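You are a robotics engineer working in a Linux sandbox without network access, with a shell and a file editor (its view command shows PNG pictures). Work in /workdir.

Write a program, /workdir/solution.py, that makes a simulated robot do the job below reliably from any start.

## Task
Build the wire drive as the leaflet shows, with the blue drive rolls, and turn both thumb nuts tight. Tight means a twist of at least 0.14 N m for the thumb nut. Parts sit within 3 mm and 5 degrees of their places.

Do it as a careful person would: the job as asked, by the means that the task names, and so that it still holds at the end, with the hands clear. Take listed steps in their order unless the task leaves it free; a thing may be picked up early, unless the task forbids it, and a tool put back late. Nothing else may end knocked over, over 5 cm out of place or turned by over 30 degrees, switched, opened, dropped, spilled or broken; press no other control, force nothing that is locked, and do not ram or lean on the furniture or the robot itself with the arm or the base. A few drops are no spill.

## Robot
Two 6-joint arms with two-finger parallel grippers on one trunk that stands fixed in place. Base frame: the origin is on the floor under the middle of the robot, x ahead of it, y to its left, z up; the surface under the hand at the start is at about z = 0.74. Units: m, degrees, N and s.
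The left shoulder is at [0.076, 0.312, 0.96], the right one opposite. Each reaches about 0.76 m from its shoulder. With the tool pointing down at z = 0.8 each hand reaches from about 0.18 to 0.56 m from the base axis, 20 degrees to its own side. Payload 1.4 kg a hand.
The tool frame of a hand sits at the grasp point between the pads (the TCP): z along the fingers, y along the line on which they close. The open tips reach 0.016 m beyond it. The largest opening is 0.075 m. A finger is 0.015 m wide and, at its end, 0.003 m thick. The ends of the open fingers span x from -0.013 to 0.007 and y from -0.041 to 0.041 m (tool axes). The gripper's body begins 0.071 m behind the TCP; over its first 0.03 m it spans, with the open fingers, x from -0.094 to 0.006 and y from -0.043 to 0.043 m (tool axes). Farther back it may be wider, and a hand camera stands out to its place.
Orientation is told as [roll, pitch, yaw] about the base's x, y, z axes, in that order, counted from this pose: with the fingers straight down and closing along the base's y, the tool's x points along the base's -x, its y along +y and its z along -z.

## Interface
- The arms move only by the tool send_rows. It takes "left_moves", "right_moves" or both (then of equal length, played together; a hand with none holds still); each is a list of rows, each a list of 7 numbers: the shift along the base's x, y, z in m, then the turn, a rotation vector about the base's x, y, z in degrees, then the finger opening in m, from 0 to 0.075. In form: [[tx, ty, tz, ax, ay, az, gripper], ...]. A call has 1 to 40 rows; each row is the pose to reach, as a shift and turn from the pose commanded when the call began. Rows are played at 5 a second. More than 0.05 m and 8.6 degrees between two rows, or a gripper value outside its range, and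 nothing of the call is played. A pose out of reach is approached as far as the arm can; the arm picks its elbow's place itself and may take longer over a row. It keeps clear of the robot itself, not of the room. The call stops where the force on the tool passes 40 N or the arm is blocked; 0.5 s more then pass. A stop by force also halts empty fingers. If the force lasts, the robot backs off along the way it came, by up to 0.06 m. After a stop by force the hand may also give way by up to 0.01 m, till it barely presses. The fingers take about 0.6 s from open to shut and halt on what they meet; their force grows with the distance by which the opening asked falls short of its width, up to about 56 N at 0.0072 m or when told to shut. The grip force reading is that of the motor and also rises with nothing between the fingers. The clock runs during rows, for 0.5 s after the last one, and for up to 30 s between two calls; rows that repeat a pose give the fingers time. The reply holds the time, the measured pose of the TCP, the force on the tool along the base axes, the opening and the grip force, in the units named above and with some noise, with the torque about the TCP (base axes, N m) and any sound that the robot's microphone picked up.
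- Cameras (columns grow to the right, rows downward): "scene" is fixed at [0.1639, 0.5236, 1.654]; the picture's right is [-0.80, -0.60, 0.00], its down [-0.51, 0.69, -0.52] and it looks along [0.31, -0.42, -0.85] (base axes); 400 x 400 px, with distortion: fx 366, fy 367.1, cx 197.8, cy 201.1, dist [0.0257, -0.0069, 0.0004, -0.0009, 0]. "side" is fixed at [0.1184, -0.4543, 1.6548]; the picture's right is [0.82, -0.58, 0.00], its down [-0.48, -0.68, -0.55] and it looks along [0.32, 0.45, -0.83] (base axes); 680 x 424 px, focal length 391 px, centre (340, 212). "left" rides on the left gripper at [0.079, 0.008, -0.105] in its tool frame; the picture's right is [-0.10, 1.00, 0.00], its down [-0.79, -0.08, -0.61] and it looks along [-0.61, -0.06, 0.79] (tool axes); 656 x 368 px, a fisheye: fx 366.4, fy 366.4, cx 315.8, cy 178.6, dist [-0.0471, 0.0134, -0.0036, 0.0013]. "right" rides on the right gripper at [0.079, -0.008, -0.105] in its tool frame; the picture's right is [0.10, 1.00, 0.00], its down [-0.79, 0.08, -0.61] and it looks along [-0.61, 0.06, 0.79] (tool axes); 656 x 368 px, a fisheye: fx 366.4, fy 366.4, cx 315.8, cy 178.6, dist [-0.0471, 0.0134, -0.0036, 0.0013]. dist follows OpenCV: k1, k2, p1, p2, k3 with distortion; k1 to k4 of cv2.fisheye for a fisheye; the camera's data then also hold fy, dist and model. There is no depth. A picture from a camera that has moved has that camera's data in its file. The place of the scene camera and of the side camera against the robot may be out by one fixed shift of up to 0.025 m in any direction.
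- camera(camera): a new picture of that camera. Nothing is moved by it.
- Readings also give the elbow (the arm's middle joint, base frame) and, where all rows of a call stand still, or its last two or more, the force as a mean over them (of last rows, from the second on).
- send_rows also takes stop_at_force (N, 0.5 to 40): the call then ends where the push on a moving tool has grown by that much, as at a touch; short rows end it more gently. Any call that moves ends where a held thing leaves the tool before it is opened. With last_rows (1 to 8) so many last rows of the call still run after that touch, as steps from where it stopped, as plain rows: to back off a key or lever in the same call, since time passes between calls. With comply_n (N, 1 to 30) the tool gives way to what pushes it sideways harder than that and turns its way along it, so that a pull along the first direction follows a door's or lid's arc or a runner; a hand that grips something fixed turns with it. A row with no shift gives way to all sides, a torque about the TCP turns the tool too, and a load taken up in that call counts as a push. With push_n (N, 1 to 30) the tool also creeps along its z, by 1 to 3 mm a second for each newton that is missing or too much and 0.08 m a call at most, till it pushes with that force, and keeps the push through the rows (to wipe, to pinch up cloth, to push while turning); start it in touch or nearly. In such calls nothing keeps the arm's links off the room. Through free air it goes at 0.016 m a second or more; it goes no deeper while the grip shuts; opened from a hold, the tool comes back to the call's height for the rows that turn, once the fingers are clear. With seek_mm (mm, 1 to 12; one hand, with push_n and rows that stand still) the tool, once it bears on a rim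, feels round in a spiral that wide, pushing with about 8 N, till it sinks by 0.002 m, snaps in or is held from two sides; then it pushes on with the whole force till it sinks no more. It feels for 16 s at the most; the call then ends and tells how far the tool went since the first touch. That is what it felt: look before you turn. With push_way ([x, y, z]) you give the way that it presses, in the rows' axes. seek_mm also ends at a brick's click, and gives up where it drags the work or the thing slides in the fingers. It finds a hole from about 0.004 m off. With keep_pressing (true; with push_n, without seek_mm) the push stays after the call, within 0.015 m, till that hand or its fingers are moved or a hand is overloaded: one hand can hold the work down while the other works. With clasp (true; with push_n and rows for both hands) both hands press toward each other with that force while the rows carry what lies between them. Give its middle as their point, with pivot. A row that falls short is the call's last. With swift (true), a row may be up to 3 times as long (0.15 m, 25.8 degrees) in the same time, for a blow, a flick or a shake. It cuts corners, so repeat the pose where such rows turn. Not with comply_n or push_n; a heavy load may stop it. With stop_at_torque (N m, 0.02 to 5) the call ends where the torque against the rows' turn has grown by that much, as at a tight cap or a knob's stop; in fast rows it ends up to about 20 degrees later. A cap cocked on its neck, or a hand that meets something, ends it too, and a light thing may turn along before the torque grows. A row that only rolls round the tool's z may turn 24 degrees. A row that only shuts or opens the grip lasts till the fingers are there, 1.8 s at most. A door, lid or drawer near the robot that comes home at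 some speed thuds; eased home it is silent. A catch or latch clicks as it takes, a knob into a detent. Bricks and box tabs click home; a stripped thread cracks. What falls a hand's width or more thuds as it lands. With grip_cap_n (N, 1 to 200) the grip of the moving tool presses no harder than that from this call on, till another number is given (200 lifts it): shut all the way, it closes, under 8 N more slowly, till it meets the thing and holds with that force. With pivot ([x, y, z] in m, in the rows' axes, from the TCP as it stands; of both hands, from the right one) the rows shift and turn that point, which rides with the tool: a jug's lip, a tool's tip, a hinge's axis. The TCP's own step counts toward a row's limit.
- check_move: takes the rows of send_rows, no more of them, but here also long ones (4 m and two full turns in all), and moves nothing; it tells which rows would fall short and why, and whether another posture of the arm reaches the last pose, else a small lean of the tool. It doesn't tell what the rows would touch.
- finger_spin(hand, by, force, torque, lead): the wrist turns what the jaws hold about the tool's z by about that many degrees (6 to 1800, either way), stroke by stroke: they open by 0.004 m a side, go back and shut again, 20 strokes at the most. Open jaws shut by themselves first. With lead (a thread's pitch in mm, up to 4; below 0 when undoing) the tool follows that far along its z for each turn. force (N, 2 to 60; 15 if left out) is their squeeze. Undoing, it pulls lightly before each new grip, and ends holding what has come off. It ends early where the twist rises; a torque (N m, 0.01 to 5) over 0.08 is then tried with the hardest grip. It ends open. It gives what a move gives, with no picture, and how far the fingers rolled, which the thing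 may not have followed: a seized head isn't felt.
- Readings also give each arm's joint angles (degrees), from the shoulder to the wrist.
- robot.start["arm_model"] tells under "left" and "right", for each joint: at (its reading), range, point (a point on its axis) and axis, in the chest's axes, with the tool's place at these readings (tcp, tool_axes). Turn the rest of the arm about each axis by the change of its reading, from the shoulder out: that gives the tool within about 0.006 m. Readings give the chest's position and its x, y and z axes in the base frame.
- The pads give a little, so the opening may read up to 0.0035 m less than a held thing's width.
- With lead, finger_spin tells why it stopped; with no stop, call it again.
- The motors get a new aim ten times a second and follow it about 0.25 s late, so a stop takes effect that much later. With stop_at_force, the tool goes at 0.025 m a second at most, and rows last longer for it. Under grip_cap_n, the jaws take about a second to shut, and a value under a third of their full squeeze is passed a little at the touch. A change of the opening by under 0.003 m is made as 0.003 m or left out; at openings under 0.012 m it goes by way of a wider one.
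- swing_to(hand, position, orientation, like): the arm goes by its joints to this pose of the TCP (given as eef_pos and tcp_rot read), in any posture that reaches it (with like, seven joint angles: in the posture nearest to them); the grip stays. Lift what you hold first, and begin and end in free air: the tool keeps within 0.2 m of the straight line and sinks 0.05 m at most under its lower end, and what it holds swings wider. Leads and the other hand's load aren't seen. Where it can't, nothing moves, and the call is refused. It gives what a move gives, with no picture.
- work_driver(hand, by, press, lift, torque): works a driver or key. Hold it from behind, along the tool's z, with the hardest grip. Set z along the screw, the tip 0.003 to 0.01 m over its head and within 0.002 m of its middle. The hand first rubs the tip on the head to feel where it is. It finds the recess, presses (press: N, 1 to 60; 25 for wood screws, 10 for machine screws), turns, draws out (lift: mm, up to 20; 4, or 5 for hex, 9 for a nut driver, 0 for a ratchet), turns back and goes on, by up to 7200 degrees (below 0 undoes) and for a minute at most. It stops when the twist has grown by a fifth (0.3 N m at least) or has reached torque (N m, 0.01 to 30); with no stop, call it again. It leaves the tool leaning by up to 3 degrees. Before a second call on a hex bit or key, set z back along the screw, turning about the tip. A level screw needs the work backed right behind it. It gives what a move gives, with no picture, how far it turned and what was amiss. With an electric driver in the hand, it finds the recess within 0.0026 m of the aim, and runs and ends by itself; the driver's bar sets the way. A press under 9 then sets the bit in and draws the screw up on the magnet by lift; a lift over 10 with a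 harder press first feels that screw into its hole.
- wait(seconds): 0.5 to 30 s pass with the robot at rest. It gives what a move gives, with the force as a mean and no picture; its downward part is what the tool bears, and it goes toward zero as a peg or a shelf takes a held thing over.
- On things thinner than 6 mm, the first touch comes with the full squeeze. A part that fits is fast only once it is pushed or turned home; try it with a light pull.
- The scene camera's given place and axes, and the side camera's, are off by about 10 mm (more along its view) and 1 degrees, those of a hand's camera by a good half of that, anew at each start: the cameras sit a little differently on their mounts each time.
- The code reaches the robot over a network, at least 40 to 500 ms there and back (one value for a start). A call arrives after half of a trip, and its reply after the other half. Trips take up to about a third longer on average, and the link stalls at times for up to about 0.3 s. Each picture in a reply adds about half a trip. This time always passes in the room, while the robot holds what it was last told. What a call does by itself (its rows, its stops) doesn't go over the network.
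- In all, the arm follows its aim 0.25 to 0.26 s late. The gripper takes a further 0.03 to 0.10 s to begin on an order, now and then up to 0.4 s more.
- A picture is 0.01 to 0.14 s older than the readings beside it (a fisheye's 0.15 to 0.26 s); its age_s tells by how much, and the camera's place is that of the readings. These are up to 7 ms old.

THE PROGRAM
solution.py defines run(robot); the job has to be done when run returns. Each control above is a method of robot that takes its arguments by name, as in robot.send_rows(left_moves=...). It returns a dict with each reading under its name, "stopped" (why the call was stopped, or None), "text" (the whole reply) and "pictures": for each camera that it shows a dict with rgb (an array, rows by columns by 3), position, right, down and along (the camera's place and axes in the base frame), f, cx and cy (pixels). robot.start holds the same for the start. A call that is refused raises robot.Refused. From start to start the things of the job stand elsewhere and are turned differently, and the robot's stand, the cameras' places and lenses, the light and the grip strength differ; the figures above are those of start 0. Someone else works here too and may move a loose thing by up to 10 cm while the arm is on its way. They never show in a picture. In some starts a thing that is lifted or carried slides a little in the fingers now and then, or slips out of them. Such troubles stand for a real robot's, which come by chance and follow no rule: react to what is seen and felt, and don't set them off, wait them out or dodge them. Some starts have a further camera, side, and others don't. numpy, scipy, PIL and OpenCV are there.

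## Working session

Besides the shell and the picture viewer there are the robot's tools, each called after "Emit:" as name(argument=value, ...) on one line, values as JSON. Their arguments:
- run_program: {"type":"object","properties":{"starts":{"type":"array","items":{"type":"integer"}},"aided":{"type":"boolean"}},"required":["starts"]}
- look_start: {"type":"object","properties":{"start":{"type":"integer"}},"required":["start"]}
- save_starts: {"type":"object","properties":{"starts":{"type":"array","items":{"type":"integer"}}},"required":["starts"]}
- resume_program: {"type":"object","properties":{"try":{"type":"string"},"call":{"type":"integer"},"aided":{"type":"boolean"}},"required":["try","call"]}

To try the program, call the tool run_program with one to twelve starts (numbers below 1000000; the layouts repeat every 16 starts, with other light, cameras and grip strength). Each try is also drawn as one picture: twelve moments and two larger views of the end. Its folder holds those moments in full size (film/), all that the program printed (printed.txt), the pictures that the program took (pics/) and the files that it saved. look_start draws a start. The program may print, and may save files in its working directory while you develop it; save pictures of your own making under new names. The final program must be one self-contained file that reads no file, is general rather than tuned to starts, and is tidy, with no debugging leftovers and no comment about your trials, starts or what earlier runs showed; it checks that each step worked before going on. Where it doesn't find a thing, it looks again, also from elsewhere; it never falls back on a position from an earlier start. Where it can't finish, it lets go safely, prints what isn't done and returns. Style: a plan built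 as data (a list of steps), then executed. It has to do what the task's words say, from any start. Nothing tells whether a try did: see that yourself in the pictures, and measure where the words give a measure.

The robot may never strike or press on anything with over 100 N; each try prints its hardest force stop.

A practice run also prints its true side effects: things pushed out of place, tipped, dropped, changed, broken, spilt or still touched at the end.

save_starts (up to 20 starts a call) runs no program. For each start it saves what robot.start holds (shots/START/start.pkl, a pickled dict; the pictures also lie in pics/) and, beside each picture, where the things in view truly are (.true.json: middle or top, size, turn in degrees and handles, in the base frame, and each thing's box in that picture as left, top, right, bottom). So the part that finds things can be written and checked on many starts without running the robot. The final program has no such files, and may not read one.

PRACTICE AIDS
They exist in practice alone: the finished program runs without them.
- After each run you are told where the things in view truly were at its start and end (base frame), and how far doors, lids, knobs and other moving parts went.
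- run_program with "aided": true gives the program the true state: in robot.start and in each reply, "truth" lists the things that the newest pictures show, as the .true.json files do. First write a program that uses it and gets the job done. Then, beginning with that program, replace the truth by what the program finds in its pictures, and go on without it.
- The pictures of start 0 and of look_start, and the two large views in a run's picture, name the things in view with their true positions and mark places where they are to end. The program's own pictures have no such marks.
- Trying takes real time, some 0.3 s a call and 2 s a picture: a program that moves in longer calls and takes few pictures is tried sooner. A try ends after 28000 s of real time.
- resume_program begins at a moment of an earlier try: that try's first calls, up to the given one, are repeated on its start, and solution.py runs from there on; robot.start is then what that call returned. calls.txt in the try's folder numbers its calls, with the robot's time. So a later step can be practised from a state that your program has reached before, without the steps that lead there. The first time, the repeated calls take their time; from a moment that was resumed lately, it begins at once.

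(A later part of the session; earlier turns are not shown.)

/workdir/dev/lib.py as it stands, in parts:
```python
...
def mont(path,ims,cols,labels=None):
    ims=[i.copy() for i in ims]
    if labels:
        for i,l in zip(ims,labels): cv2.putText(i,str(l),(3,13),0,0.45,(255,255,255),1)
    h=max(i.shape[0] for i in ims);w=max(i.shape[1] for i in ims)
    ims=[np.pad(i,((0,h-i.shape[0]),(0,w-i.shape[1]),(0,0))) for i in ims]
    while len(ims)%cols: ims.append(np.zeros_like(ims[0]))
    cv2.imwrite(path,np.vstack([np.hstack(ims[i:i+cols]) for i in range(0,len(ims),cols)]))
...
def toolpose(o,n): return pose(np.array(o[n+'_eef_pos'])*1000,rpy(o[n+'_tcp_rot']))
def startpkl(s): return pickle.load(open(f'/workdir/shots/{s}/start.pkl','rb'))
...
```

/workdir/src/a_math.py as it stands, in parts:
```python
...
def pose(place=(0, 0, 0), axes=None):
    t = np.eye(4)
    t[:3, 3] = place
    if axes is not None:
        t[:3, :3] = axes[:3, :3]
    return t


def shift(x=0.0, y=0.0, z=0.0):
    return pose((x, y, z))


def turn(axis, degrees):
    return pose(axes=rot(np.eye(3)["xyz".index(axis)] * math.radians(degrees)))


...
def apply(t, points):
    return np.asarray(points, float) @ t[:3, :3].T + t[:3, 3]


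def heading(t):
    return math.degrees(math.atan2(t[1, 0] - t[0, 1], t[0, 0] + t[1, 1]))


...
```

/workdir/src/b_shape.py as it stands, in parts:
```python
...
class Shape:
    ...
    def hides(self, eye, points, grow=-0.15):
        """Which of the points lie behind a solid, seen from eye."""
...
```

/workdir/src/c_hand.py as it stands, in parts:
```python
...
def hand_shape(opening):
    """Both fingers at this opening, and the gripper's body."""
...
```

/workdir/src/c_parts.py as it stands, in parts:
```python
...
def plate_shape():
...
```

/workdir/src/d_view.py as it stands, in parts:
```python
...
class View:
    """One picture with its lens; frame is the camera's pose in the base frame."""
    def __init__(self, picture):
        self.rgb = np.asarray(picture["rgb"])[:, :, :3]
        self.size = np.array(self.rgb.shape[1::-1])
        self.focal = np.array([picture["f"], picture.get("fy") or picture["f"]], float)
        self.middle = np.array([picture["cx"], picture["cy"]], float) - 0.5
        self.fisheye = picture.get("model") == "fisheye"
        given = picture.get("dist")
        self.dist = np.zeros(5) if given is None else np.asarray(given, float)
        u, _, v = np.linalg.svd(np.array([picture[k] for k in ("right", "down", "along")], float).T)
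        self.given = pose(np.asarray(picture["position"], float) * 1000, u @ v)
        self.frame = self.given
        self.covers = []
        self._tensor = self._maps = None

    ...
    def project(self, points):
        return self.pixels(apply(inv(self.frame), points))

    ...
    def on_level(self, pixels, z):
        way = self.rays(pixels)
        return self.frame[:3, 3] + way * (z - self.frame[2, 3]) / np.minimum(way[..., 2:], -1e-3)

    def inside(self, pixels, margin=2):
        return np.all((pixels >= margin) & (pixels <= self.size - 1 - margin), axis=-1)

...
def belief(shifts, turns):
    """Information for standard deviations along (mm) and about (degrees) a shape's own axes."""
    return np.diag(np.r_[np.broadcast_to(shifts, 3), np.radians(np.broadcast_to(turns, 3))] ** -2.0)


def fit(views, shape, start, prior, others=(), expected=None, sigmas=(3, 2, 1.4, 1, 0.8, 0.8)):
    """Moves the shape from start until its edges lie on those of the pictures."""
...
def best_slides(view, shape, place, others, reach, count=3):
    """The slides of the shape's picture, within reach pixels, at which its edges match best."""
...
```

```bash
cd /workdir && sed 's/  */ /g' runs/009_start1/out.txt | grep -v '^right_\|^chest\|elbow\|_opening\|gripper_force' | cut -c1-600
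```

```text
a mean [-0.03 -0.17 -0.13 0.03 0.02 0.08 -0.85 0.2 -1.92] sd [0.05 0.31 0.27 0.23 0.1 0.08 0.89 0.61 3.44]
b mean [-0.05 -0.27 -0.1 0.04 -0.01 0.12 -0.92 0.17 -2.65] sd [0.03 0.14 0.21 0.2 0.04 0.02 0.35 0.26 0.64]
c mean [-0.04 -0.35 -0.11 0.04 -0.01 0.06 -1.1 0.25 -3.27] sd [0.04 0.19 0.23 0.24 0.09 0.1 0.67 0.26 1.33]
d mean [-0.02 -0.25 -0.07 -0.02 0.06 0.11 -0.97 0.2 -2.35] sd [0.01 0.2 0.12 0.15 0.08 0.09 0.38 0.28 1.68]
e mean [-0.04 -0.26 0.1 -0.15 -0. 0. -0.7 0.05 -1.62] sd [0.02 0.23 0.15 0.18 0.12 0.07 0.77 0.47 1.78]
[ 0.03 -0.14 0.11 -0.02 -0.04 0.01]
[-0.01 -0.24 0.3 -0.19 -0.17 0.08] [ 0.4 0.3 -0.6]
[-0.02 -0.26 0.33 -0.2 -0.17 0.07] [ 0.4 0.2 -0.6]
[ 0.01 -0.23 0.31 -0.19 -0.06 0.11] [ 0.4 0.2 -0.5]
[ 0.02 -0.26 0.36 -0.21 -0.06 0.11] [ 0.5 0.2 -0.5]
a mean [-0.05 -0.18 -0.08 -0.01 -0.04 0.1 -1.05 -0.12 -1.25] sd [0.03 0.17 0.1 0.07 0.08 0.06 0.59 0.36 1.04]
b mean [-0.02 -0.23 -0.15 0.09 -0.03 0.08 -1.15 -0. -1.83] sd [0.06 0.06 0.08 0.12 0.06 0.09 0.36 0.27 0.43]
c mean [-0.01 -0.34 0. 0. 0.02 0.09 -0.85 -0.03 -1.88] sd [0.04 0.11 0.08 0.12 0.05 0.08 0.65 0.14 0.5 ]
d mean [-0.06 -0.16 -0.14 0.05 -0.07 0.09 -1.13 -0.08 -1.4 ] sd [0.03 0.06 0.15 0.1 0.04 0.1 0.46 0.2 0.38]
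e mean [-0.05 -0.21 -0.07 -0.02 -0.02 0.01 -1.07 -0.25 -1.38] sd [0.05 0.06 0.1 0.12 0.05 0.07 0.31 0.32 0.53]
[-0. -0.08 0.08 -0.12 0.01 0. ]
[-0.02 -0.25 -0.03 0.05 0.01 0.08] [-0.6 -0.1 -1.5]
[-0.02 -0.23 -0.06 0.06 0.01 0.08] [-0.7 -0.1 -1.5]
[-0.02 -0.23 -0.06 0.06 0.01 0.08] [-0.7 -0.1 -1.5]
[-0.02 -0.23 -0.06 0.06 0.01 0.08] [-0.7 -0.1 -1.5]
290 25 [ 0.01 2.68 158.46 -6.14 90.01 0. ] left hand would fall short: row 7 (row 7: the arm would meet the robot's body; short by 0.016 m and 5.0 degrees; no clear posture reaches the last pose from here; it does with the tool turned by [-10.0, 11.0, -4.0] degrees about the base axes) ['stopped', 'text', 'left hand would fall short', 'pictures']
290 15 [ 0.01 8.72 148.47 7.81 90.01 0. ] every row is in reach ['stopped', 'text', 'every row is in reach', 'pictures']
330 25 [ 0.01 10.15 149.4 -4.55 90.01 -0. ] every row is in reach ['stopped', 'text', 'every row is in reach', 'pictures']
330 35 [ 0.01 7.38 159.43 -21.81 90.01 0. ] every row is in reach ['stopped', 'text', 'every row is in reach', 'pictures']
250 0 [ 0.01 13.61 143.13 23.25 90. 0. ] every row is in reach ['stopped', 'text', 'every row is in reach', 'pictures']
220 0 [ 0.01 8.37 150.15 21.48 90. 0. ] every row is in reach ['stopped', 'text', 'every row is in reach', 'pictures']
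370 45 [ 0.01 15.31 159.59 -39.91 90.01 -0. ] every row is in reach ['stopped', 'text', 'every row is in reach', 'pictures']
time_s: 322.5
left_eef_pos: [0.3121, 0.2962, 0.7953]
left_tcp_rot: [-1.6, -27.9, 7.0]
left_contact_force: [0.5, 0.8, -0.3]
left_moment: [0.0, 0.04, 0.0]
left_joint angles: [1.0, -0.1, 0.0, 154.8, -2.5, 92.2, 7.1]
left hand out of reach, approached as far as the arm can: row 7 (row 7: the arm would meet the robot's body; short by 0.008 m and 3.0 degrees)
left joints allow a turn about the tool's z of: [0.0, -120.0]
```

```bash
cd /workdir && cat > /tmp/col.py <<'EOF'
import sys; sys.path.insert(0,'/workdir/dev')
from lib import *
for s in range(16):
    d=startpkl(s);o=[]
    for c in ('scene','side','left','right'):
        rgb=d['pictures'][c]['rgb'].reshape(-1,3).astype(float)+4
        u=np.log(rgb[:,0]/rgb[:,1]);v=np.log(rgb[:,2]/rgb[:,1])
        m=(u<-0.12)&(v<0.0)&(rgb[:,1]>40)
        o.append('%s %.2f %s'%(c,m.mean(),np.array([np.median(u[m]),np.median(v[m]),np.median(rgb[m,1]),u[m].std(),v[m].std()])))
    print(s,*o)
EOF
python3 /tmp/col.py | sed 's/  */ /g'
```

```text
0 scene 0.38 [-0.17 -0.29 94. 0.02 0.03] side 0.20 [-0.15 -0.3 91. 0.02 0.03] left 0.49 [ -0.19 -0.28 105. 0.04 0.04] right 0.53 [-0.21 -0.26 90. 0.03 0.03]
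1 scene 0.36 [ -0.19 -0.22 111. 0.03 0.03] side 0.32 [-0.23 -0.26 96. 0.04 0.03] left 0.51 [-0.17 -0.27 99. 0.02 0.02] right 0.44 [-0.2 -0.25 95. 0.03 0.03]
2 scene 0.43 [-0.16 -0.25 88. 0.02 0.04] side 0.35 [-0.17 -0.27 80. 0.03 0.03] left 0.57 [ -0.25 -0.21 103. 0.02 0.03] right 0.64 [-0.32 -0.18 84. 0.04 0.04]
3 scene 0.05 [ -0.13 -0.24 113. 0.05 0.06] side 0.50 [-0.17 -0.25 88. 0.03 0.03] left 0.49 [-0.18 -0.25 88. 0.02 0.03] right 0.35 [-0.15 -0.28 79. 0.02 0.03]
4 scene 0.29 [-0.16 -0.28 78. 0.03 0.03] side 0.14 [-0.14 -0.26 88. 0.03 0.04] left 0.52 [-0.18 -0.26 91. 0.02 0.02] right 0.57 [-0.2 -0.27 92. 0.03 0.03]
5 scene 0.27 [-0.14 -0.27 87. 0.04 0.04] side 0.26 [-0.19 -0.28 83. 0.04 0.04] left 0.50 [ -0.16 -0.29 102. 0.03 0.03] right 0.54 [-0.17 -0.28 82. 0.03 0.03]
6 scene 0.48 [-0.26 -0.2 80. 0.04 0.03] side 0.37 [-0.24 -0.2 84. 0.03 0.03] left 0.51 [ -0.2 -0.27 102. 0.04 0.03] right 0.53 [-0.2 -0.25 82. 0.03 0.02]
7 scene 0.35 [ -0.15 -0.3 107. 0.03 0.03] side 0.02 [-0.13 -0.28 90. 0.02 0.04] left 0.60 [ -0.19 -0.22 119. 0.04 0.03] right 0.02 [ -0.13 -0.31 104. 0.03 0.05]
8 scene 0.36 [ -0.15 -0.21 101. 0.02 0.04] side 0.30 [-0.18 -0.25 85. 0.03 0.03] left 0.39 [-0.17 -0.26 98. 0.02 0.03] right 0.35 [-0.15 -0.25 88. 0.04 0.04]
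9 scene 0.42 [-0.19 -0.29 98. 0.04 0.03] side 0.04 [ -0.13 -0.24 115. 0.06 0.07] left 0.62 [ -0.17 -0.24 102. 0.04 0.04] right 0.13 [-0.13 -0.31 78. 0.05 0.06]
10 scene 0.47 [ -0.23 -0.24 100. 0.03 0.04] side 0.24 [-0.2 -0.25 79. 0.03 0.03] left 0.56 [ -0.21 -0.26 105. 0.04 0.04] right 0.56 [-0.24 -0.24 89. 0.03 0.03]
11 scene 0.45 [-0.23 -0.26 97. 0.04 0.05] side 0.31 [-0.21 -0.25 96. 0.03 0.04] left 0.60 [ -0.25 -0.25 104. 0.05 0.05] right 0.48 [-0.2 -0.2 94. 0.03 0.04]
12 scene 0.46 [ -0.18 -0.28 112. 0.03 0.04] side 0.29 [-0.18 -0.27 91. 0.03 0.03] left 0.59 [ -0.22 -0.26 104. 0.05 0.04] right 0.58 [-0.19 -0.27 98. 0.03 0.04]
13 scene 0.50 [ -0.23 -0.2 121. 0.04 0.04] side 0.39 [ -0.22 -0.24 111. 0.04 0.03] left 0.62 [ -0.23 -0.22 114. 0.02 0.03] right 0.64 [ -0.24 -0.23 114. 0.04 0.04]
14 scene 0.40 [ -0.21 -0.24 102. 0.05 0.04] side 0.40 [ -0.18 -0.23 107. 0.03 0.04] left 0.65 [-0.23 -0.25 95. 0.02 0.03] right 0.47 [-0.2 -0.27 91. 0.03 0.03]
15 scene 0.41 [-0.23 -0.23 81. 0.04 0.03] side 0.47 [ -0.2 -0.22 119. 0.03 0.03] left 0.51 [ -0.24 -0.23 107. 0.05 0.04] right 0.53 [-0.22 -0.22 88. 0.03 0.03]
```

```bash
cd /workdir && cat > src/g_find.py <<'EOF'


# ---------------------------------------------------------------- finding things on the green mat

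TABLE_HEIGHT = 740.0


def tints(view):
    """Per pixel, against the mat: the logarithms of red / green, of blue / green and of the brightness."""
    if view.tints is None:
        logs = np.log(cv2.GaussianBlur(view.rgb.astype(np.float32), (0, 0), 0.7) + 4)
        raw = np.dstack([logs[..., 0] - logs[..., 1], logs[..., 2] - logs[..., 1], logs[..., 1]])
        sample = raw[::3, ::3].reshape(-1, 3)
        green = -(sample[:, 0] + sample[:, 1]) / 2
        sample = sample[(green > 0.13) & (green < 0.33) & (sample[:, 0] < -0.02) & (sample[:, 1] < -0.08) & (sample[:, 2] > 3.6)]
        view.tints = raw - np.float32(np.median(sample, axis=0) if len(sample) > 200 else (-0.2, -0.25, 4.6))
    return view.tints


def plate_guesses(views, count=3):
    """Likely places of the plate, best first: a grey rectangle with mat all round. It may lie the other way round."""
    cell = 4.0
    xs, ys = np.arange(60, 900, cell), np.arange(-760, 760, cell)
    grid = np.dstack([*np.meshgrid(xs, ys), np.full((len(ys), len(xs)), TABLE_HEIGHT - TABLE)])
    grey, mat, seen = np.zeros((3,) + grid.shape[:2], np.float32)
    for view in views:
        u, v, light = cv2.split(tints(view))
        pixels = view.project(grid).astype(np.float32)
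        free = view.inside(pixels) & (apply(inv(view.frame), grid)[..., 2] > 50)
        for shape, place in view.covers:
            free[free] = ~shape.hides(apply(inv(place), view.frame[:3, 3]), apply(inv(place), grid[free]), 1.0)
        free &= cv2.remap(light, pixels, None, cv2.INTER_LINEAR) > -0.6
        for total, mask in ((grey, (np.hypot(u - 0.3, v - 0.13) < 0.16) & (light < 0.85)), (mat, np.hypot(u, v) < 0.12)):
            total += free * cv2.remap(mask.astype(np.float32), pixels, None, cv2.INTER_LINEAR)
        seen += free
    grey, mat = (2 * grey - seen) / (seen + 0.2), (mat - 0.7 * grey) / (seen + 0.2)
    x, y = np.meshgrid(*[np.arange(-40, 41) * cell] * 2)
    yaws, scores = np.arange(-180, 0, 5), []
    for a in np.radians(yaws):
        out = np.maximum(np.abs(x * math.cos(a) + y * math.sin(a)) - 88, np.abs(y * math.cos(a) - x * math.sin(a)) - 60)
        inner, rim = np.float32(out < 0), np.float32((out > 0) & (out < 30))
        scores.append(cv2.filter2D(grey, -1, inner / inner.sum()) + cv2.filter2D(mat, -1, rim / rim.sum()))
    best, guesses = np.max(scores, axis=0), []
    for _ in range(count):
        row, column = np.unravel_index(best.argmax(), best.shape)
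        guesses.append(pose(grid[row, column], turn("z", yaws[np.argmax([s[row, column] for s in scores])])))
        guesses[-1].flags.writeable = True; print(round(float(best.max()), 2), end=' ')
        best[norm(grid - grid[row, column], axis=2) < 100] = -9
    return guesses
EOF
sed -i 's/        self._tensor = self._maps = None/        self.tints = self._tensor = self._maps = None/' src/d_view.py
cat > /tmp/pf.py <<'EOF'
import sys; sys.path.insert(0,'/workdir/dev')
from lib import *
S=plate_shape();ims=[];out={}
for s in range(16):
    d=startpkl(s);vs={c:View(d['pictures'][c]) for c in d['pictures']}
    for n in ('left','right'): vs[n].covers=[(hand_shape(75.0),toolpose(d,n))]
    t=time.time();g=plate_guesses([vs[c] for c in ('scene','left','right')]);g1=plate_guesses([vs['scene']],2)
    T=g[0]@shift(0,-2,0);best=None
    for c in ('scene','side'):
      v=vs[c]
      for sc,a,b in best_slides(v,S,T,(),16):
        T1=T.copy();T1[:3,3]+=v.on_level(b,790)-v.on_level(a,790)
        f=fit([v],S,T1,belief((8,8,.1),(.1,.1,5)))
        if best is None or f.score>best[0].score: best=f,v
    f,v=best
    print(s,g[0][:2,3],round(heading(g[0])),g1[0][:2,3],round(heading(g1[0])),f.place[:3,3],round(heading(f.place),1),round(f.score,2),round(time.time()-t,1));out[s]=f.place
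    X,Y=np.meshgrid(np.arange(-450,500,2.),np.arange(330,-300,-2.));G=apply(f.place,np.dstack([X,Y,0*X-50]))
    im=cv2.remap(v.rgb[:,:,::-1].copy(),v.project(G).astype('f'),None,cv2.INTER_LINEAR);im[::50]=255;im[:,25::50]=255;ims.append(im)
pickle.dump(out,open('dev/plates.pkl','wb'))
mont('v/a.png',ims,4,range(16))
EOF
python3 /tmp/pf.py
```

```text
0.94 0.91 0.72 1.21 1.0 0 [536.  24.] -90 [540.  20.] -90 [518.03  30.11 790.  ] -90.2 0.54 1.6
1.06 0.86 0.8 1.33 0.96 1 [520.  32.] -90 [532.  36.] -90 [531.5   33.95 790.  ] -90.0 0.57 1.4
1.01 0.95 0.73 1.37 0.95 2 [496.  60.] -90 [496.  64.] -90 [495.84  62.23 790.  ] -90.5 0.57 1.4
1.2 0.73 0.72 1.26 0.79 3 [524.  36.] -90 [528.  36.] -90 [522.98  36.09 790.  ] -90.3 0.57 1.4
0.99 0.76 0.73 1.34 1.02 4 [512. -72.] -90 [512. -72.] -90 [516.58 -47.48 790.  ] -90.6 0.61 1.4
0.78 0.78 0.72 1.33 0.84 5 [508.  88.] -10 [524.  48.] -90 [534.18  65.87 790.  ] -7.1 0.18 1.6
1.04 0.77 0.74 1.3 0.82 6 [504.  16.] -90 [512.  12.] -90 [489.73  36.36 790.  ] -90.1 0.56 1.6
1.08 0.95 0.93 1.21 0.95 7 [484.  24.] -90 [484.  20.] -90 [502.04  38.68 790.  ] -89.9 0.64 1.6
0.96 0.76 0.67 1.28 0.83 8 [ 400. -320.] -150 [ 424. -336.] -135 [ 423.04 -331.67  790.  ] -135.3 0.6 1.6
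1.14 1.12 0.86 1.14 1.13 9 [484.  44.] -115 [740. 304.] -180 [491.95  74.34 790.  ] -114.5 0.13 1.5
0.92 0.89 0.81 1.33 0.98 10 [516.  72.] -90 [516.  72.] -90 [526.87  64.46 790.  ] -89.8 0.55 1.7
1.09 0.9 0.79 1.21 0.97 11 [484.  40.] -90 [492.  36.] -90 [489.2  34.2 790. ] -90.1 0.57 1.7
1.15 1.12 0.64 1.29 1.15 12 [788. 156.] -180 [520.  76.] -90 [753.19 133.94 790.  ] -177.7 0.3 1.7
1.12 1.01 0.9 1.29 1.01 13 [520.  60.] -90 [520.  64.] -90 [519.32  55.49 790.01] -89.8 0.51 1.6
1.14 0.95 0.95 1.23 0.95 14 [492.  36.] -90 [492.  44.] -90 [481.86  78.45 790.01] -90.0 0.53 1.6
1.1 0.88 0.78 1.47 0.89 15 [524.  48.] -90 [532.  48.] -90 [518.69  46.66 790.  ] -89.7 0.57 1.9
```

View /workdir/v/a.png

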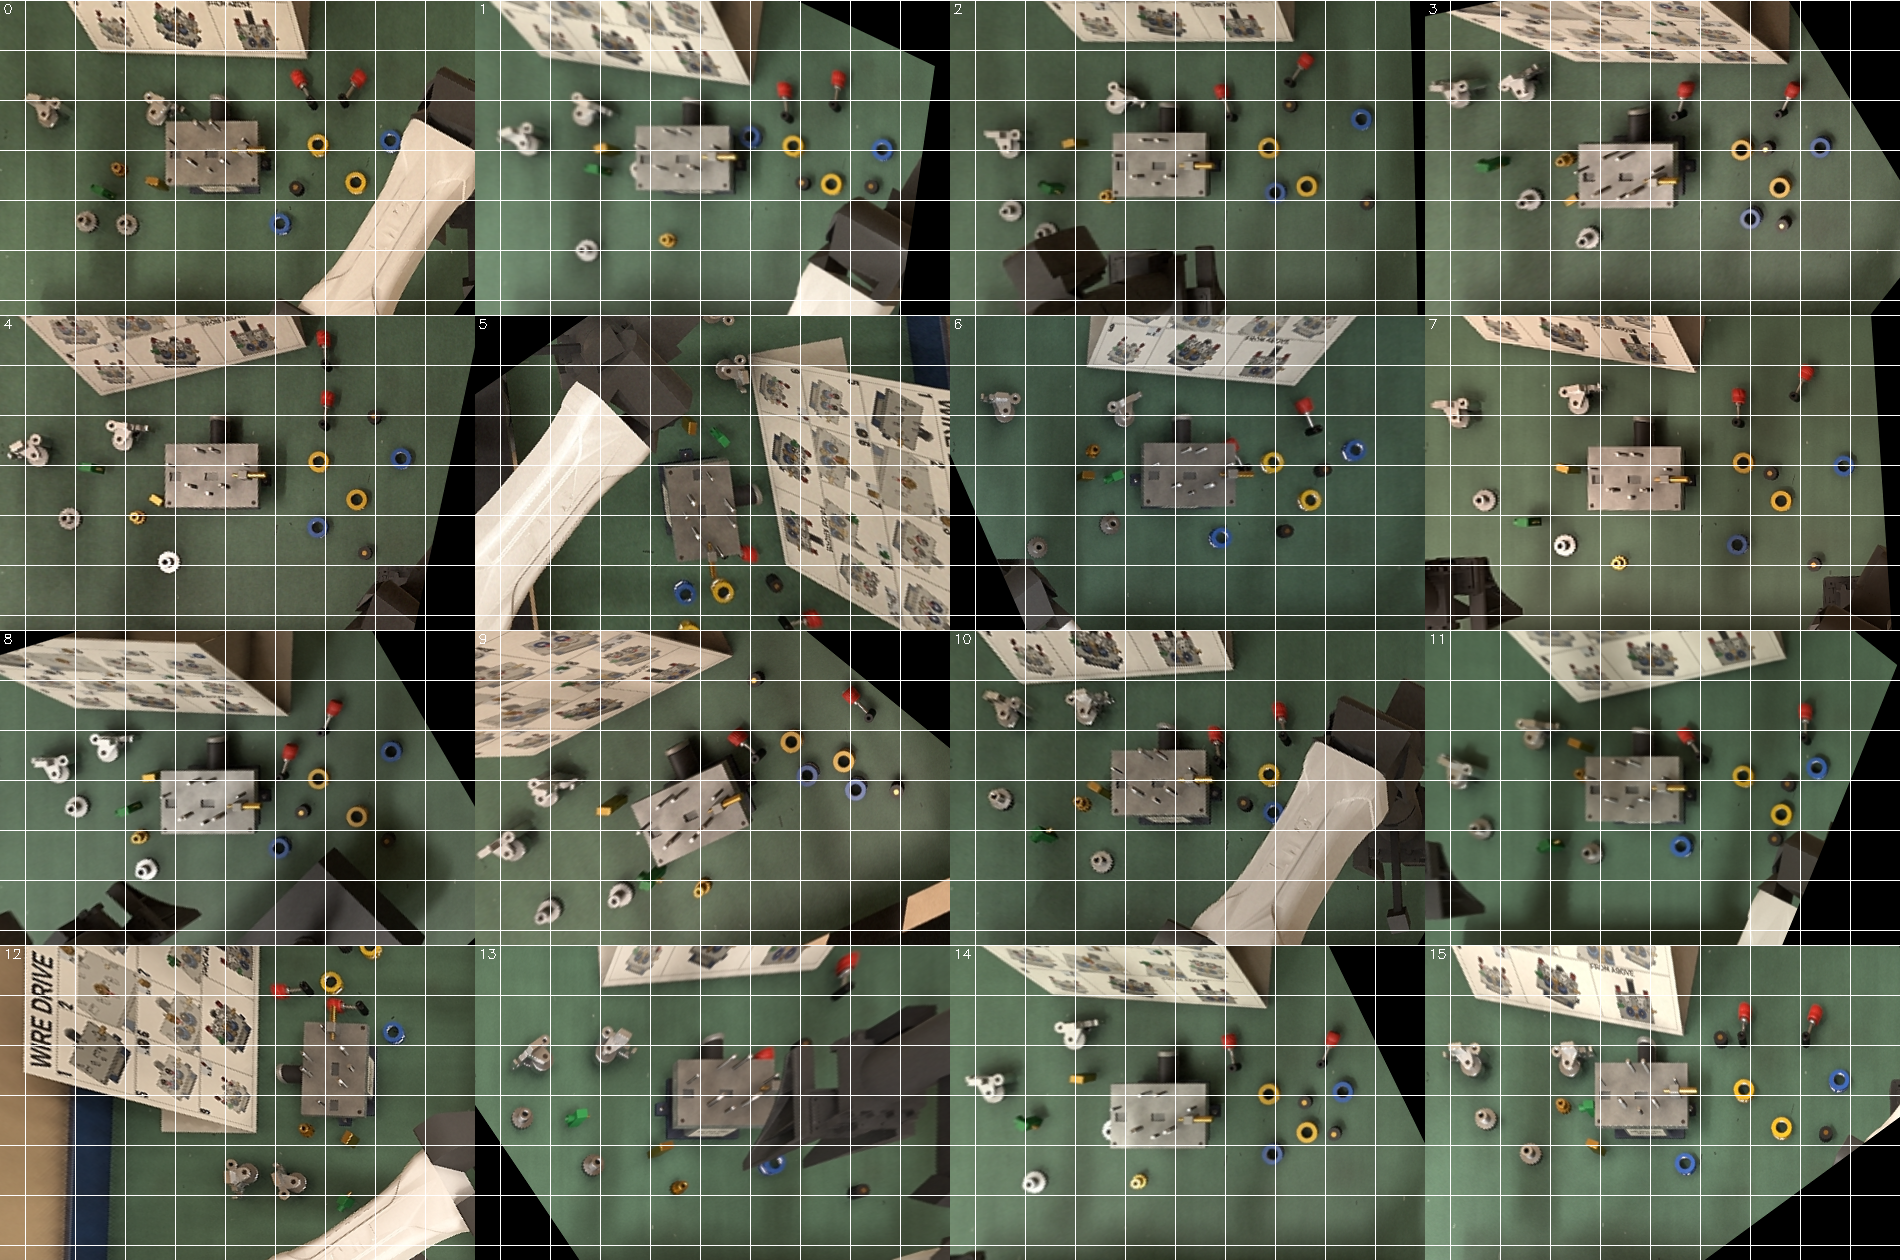

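```bash
cd /workdir; ls; wc -l src/* dev/*.py; cat src/a_math.py src/b_shape.py src/c_hand.py
```

```text
dev
pics
runs
shots
solution.py
src
start0
tools_list.py
v
   88 src/a_math.py
  126 src/b_shape.py
   44 src/c_hand.py
  107 src/c_parts.py
  190 src/d_view.py
   63 src/e_chain.py
   71 src/f_arm.py
   49 src/g_find.py
   31 dev/ba0.py
   11 dev/crop.py
   23 dev/ex.py
   47 dev/geo.py
   33 dev/kin.py
   74 dev/lib.py
   37 dev/m_arm.py
   35 dev/m_fing.py
   53 dev/m_parts.py
   33 dev/m_plate.py
   13 dev/mont.py
   21 dev/r5.py
 1149 total
import functools
import math

import cv2
import numpy as np
from scipy.spatial import ConvexHull


# ---------------------------------------------------------------- poses (4 x 4, millimetres)

DOWN = np.diag([-1.0, 1.0, -1.0, 1.0])
inv = np.linalg.inv
norm = np.linalg.norm


def unit(v):
    return np.asarray(v, float) / norm(v)


def wrap(degrees, period=360.0):
    return (degrees + period / 2) % period - period / 2


def rot(vector):
    return cv2.Rodrigues(np.asarray(vector, float).reshape(3, 1))[0]


def rotvec(matrix):
    r = matrix[:3, :3]
    v = np.array([r[2, 1] - r[1, 2], r[0, 2] - r[2, 0], r[1, 0] - r[0, 1]]) / 2
    sine, cosine = norm(v), (np.trace(r) - 1) / 2
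    if sine < 1e-9:
        return v if cosine > 0 else cv2.Rodrigues(np.ascontiguousarray(r))[0].ravel()
    return v * math.atan2(sine, cosine) / sine


def pose(place=(0, 0, 0), axes=None):
    t = np.eye(4)
    t[:3, 3] = place
    if axes is not None:
        t[:3, :3] = axes[:3, :3]
    return t


def shift(x=0.0, y=0.0, z=0.0):
    return pose((x, y, z))


def turn(axis, degrees):
    return pose(axes=rot(np.eye(3)["xyz".index(axis)] * math.radians(degrees)))


def twist(v):
    """The pose for a shift v[:3] and a rotation vector v[3:]."""
    return pose(v[:3], rot(v[3:]))


def untwist(t):
    return np.r_[t[:3, 3], rotvec(t)]


def apply(t, points):
    return np.asarray(points, float) @ t[:3, :3].T + t[:3, 3]


def heading(t):
    return math.degrees(math.atan2(t[1, 0] - t[0, 1], t[0, 0] + t[1, 1]))


def lean(t):
    return math.degrees(math.acos(min(1.0, max(-1.0, t[2, 2]))))


def angle(t):
    return math.degrees(norm(rotvec(t)))


def upright(t):
    return pose(t[:3, 3], turn("z", heading(t)))


def between(a, b, share):
    return pose(a[:3, 3] + share * (b[:3, 3] - a[:3, 3]),
                rot(share * rotvec(b @ inv(a))) @ a[:3, :3])


def cross(a, b):
    return a[..., [1, 2, 0]] * b[..., [2, 0, 1]] - a[..., [2, 0, 1]] * b[..., [1, 2, 0]]


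# ---------------------------------------------------------------- shapes made of simple solids

ALONG = {"z": np.eye(4), "x": turn("y", 90), "y": turn("x", -90)}


class Shape:
    """Cylinders and convex blocks, with the edges that a camera can see on them."""

    def __init__(self, step=1.5):
        self.step = step
        self.curves, self.barrels, self.cylinders, self.blocks, self.skin = [], [], [], [], []
        self.points = self.tangents = self.planes = None

    def line(self, a, b):
        a, b = np.asarray(a, float), np.asarray(b, float)
        n = max(2, round(norm(b - a) / self.step + 0.013))
        share = (np.arange(n)[:, None] + 0.5) / n
        self.curves.append((a + share * (b - a), np.tile(unit(b - a), (n, 1))))

    def loop(self, corners):
        for a, b in zip(corners, np.roll(corners, 1, axis=0)):
            self.line(a, b)

    def ring(self, centre, radius, axis="z"):
        n = max(12, round(2 * math.pi * radius / self.step))
        a = np.arange(n) * 2 * math.pi / n
        frame = pose(centre, ALONG[axis])
        self.curves.append((apply(frame, np.c_[radius * np.cos(a), radius * np.sin(a), 0 * a]),
                            np.c_[-np.sin(a), np.cos(a), 0 * a] @ frame[:3, :3].T))

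    def cylinder(self, foot, radius, length, axis="z", rims=(0, 1), sides=True):
        frame = pose(foot, ALONG[axis])
        self.cylinders.append((frame, radius, length))
        for end in rims:
            self.ring(apply(frame, (0, 0, end * length)), radius, axis)
        if sides:
            self.barrels.append((frame, radius, length))
        a, h = np.meshgrid(np.linspace(0, 2 * math.pi, max(8, int(radius * 2.5)), endpoint=False),
                           np.linspace(0, length, max(2, int(length / 3) + 1)))
        rim = np.c_[radius * np.cos(a).ravel(), radius * np.sin(a).ravel(), h.ravel()]
        self.skin += [apply(frame, rim * (k, k, 1)) for k in (1, 0.5)]

    def block(self, corners):
        corners = np.asarray(corners, float)
        planes = np.unique(ConvexHull(corners).equations.round(5), axis=0)
        self.blocks.append((planes, corners))

    def prism(self, outline, low, high, rims=(0, 1), sides=True):
        levels = [np.c_[outline, np.full(len(outline), float(z))] for z in (low, high)]
        self.block(np.vstack(levels))
        for end in rims:
            self.loop(levels[end])
        for a, b in zip(*levels) if sides else ():
            self.line(a, b)
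        for level in levels:
            for a, b in zip(level, np.roll(level, 1, axis=0)):
                self.skin.append(np.linspace(a, b, max(2, int(norm(b - a) / 3))))

    def box(self, xs, ys, zs, **options):
        self.prism(rectangle(xs, ys), *zs, **options)

    def done(self):
        self.points, self.tangents = (np.vstack(c) for c in zip(*self.curves))
        self.skin = np.vstack(self.skin) if self.skin else self.points
        everything = np.vstack([self.points, self.skin] + [c for _, c in self.blocks])
        self.centre = (everything.min(0) + everything.max(0)) / 2
        self.radius = norm(everything - self.centre, axis=1).max()
        return self

    def edges(self, eye):
        """Points and tangents of the fixed edges and of the barrels' outlines as seen from eye."""
        points, tangents = [self.points], [self.tangents]
        for frame, radius, length in self.barrels:
            e = (eye - frame[:3, 3]) @ frame[:3, :3]
            spread = math.acos(min(1.0, radius / max(math.hypot(e[0], e[1]), 1e-6)))
            n = max(2, round(length / self.step + 0.013))
            for a in math.atan2(e[1], e[0]) + np.array([-spread, spread]):
                foot = apply(frame, (radius * math.cos(a), radius * math.sin(a), 0))
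                points.append(foot + np.outer((np.arange(n) + 0.5) * length / n, frame[:3, 2]))
                tangents.append(np.tile(frame[:3, 2], (n, 1)))
        return np.vstack(points), np.vstack(tangents)

    def hides(self, eye, points, grow=-0.15):
        """Which of the points lie behind a solid, seen from eye."""
        way = points - eye
        reach = norm(way, axis=1)
        way = way / reach[:, None]
        along = way @ (self.centre - eye)
        near = (norm(self.centre - eye) ** 2 - along ** 2 < (self.radius + 3) ** 2) & (along - self.radius < reach)
        hidden = np.zeros(len(points), bool)
        if not near.any():
            return hidden
        way, reach = way[near], reach[near] - 0.3
        hit = np.zeros(len(way), bool)
        for frame, radius, length in self.cylinders:
            e, d = (eye - frame[:3, 3]) @ frame[:3, :3], way @ frame[:3, :3] + 1e-9
            a, b = d[:, 0] ** 2 + d[:, 1] ** 2, d[:, 0] * e[0] + d[:, 1] * e[1]
            square = b * b - a * (e[0] ** 2 + e[1] ** 2 - (radius + grow) ** 2)
            root = np.sqrt(np.maximum(square, 0))
            low, high = (-grow - e[2]) / d[:, 2], (length + grow - e[2]) / d[:, 2]
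            enter = np.maximum(np.maximum((-b - root) / a, np.minimum(low, high)), 0)
            hit |= enter < np.minimum(np.minimum((root - b) / a, np.maximum(low, high)), reach)
        for planes, _ in self.blocks:
            slope = way @ planes[:, :3].T + 1e-9
            meets = (grow - planes[:, :3] @ eye - planes[:, 3]) / slope
            enter = np.where(slope < 0, meets, 0).max(1)
            hit |= enter < np.minimum(np.where(slope > 0, meets, 1e9).min(1), reach)
        hidden[near] = hit
        return hidden

    def distance(self, points):
        """About how far each point lies outside the solids (below 0 inside)."""
        least = np.full(len(points), 1e3)
        for frame, radius, length in self.cylinders:
            p = (points - frame[:3, 3]) @ frame[:3, :3]
            out, over = np.hypot(p[:, 0], p[:, 1]) - radius, np.abs(p[:, 2] - length / 2) - length / 2
            least = np.minimum(least, np.where((out > 0) & (over > 0), np.hypot(out, over), np.maximum(out, over)))
        for planes, _ in self.blocks:
            least = np.minimum(least, (points @ planes[:, :3].T + planes[:, 3]).max(1))
        return least


def rectangle(xs, ys):
    return np.array([(xs[0], ys[0]), (xs[1], ys[0]), (xs[1], ys[1]), (xs[0], ys[1])], float)


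# ---------------------------------------------------------------- the hand, in its tool frame

FINGER = {16.0: (-0.8, 2.7), -9.6: (0.7, 7.3), -26.0: (1.7, 14.1), -33.0: (2.1, 17.0),
          -40.0: (2.5, 19.9), -48.0: (3.0, 23.3), -62.0: (3.8, 23.3)}
FINGER_BLOCKS = (((7, 16.0), (-3, 16.0), (7, -9.6), (-28.6, -9.6)),
                 ((7, -9.6), (-28.6, -9.6), (-45, -26.0), (7, -48.0), (-45, -48.0), (7, -62.0), (-45, -62.0)),
                 ((-45, -26.0), (-75, -33.0), (-94, -40.0), (-94, -62.0), (-45, -62.0)))


@functools.lru_cache(maxsize=64)
def hand_shape(opening):
    """Both fingers at this opening, and the gripper's body."""
    s = Shape(1.0)
    for side in (-1, 1):
        def corner(x, z, outer):
            return x, side * (opening / 2 + FINGER[z][outer]), z

        for block in FINGER_BLOCKS:
            s.block([corner(x, z, outer) for x, z in block for outer in (0, 1)])
        path = [corner(7, z, outer) for z, outer in ((-48.0, 0), (16.0, 0), (16.0, 1), (-9.6, 1), (-48.0, 1), (-62.0, 1))]
        for a, b in list(zip(path, path[1:])) + [(corner(-3, 16.0, 0), end) for end in (corner(7, 16.0, 0), corner(-45, -26.0, 0))]:
            s.line(a, b)
    s.box((-94, 7), (-opening / 2 - 23, opening / 2 + 23), (-72, -62), rims=(), sides=False)
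    s.box((-94, 7), (-45, 45), (-101, -66), rims=(), sides=False)
    s.cylinder((-44, 0, -200), 31, 100, rims=(), sides=False)
    return s.done()


@functools.lru_cache(maxsize=64)
def hand_cloud(opening):
    """Points on the hand's surface, close together at the fingertips, for collision checks."""
    points = []
    heights = sorted(FINGER)
    for z in np.r_[16:-12:-2.5, -14:-63:-6]:
        far = np.interp(z, (-40, -33, -26, 16), (-94, -75, -45, -3))
        xs = np.linspace(far, 7, max(4, min(9, int((7 - far) / 3.5))))
        for outer in (0, 1):
            y = opening / 2 + np.interp(z, heights, [FINGER[h][outer] for h in heights])
            points += [(x, side * y, z) for x in xs for side in (-1, 1)]
    points += [(x, y, z) for x in np.linspace(-94, 7, 8) for y in np.linspace(-45, 45, 7) for z in (-64, -101)]
    points += [(79 + x, y, -105 + z) for x in (-16, 16) for y in (-24, 0, 24) for z in (-16, 16)]
    return np.array(points)
```

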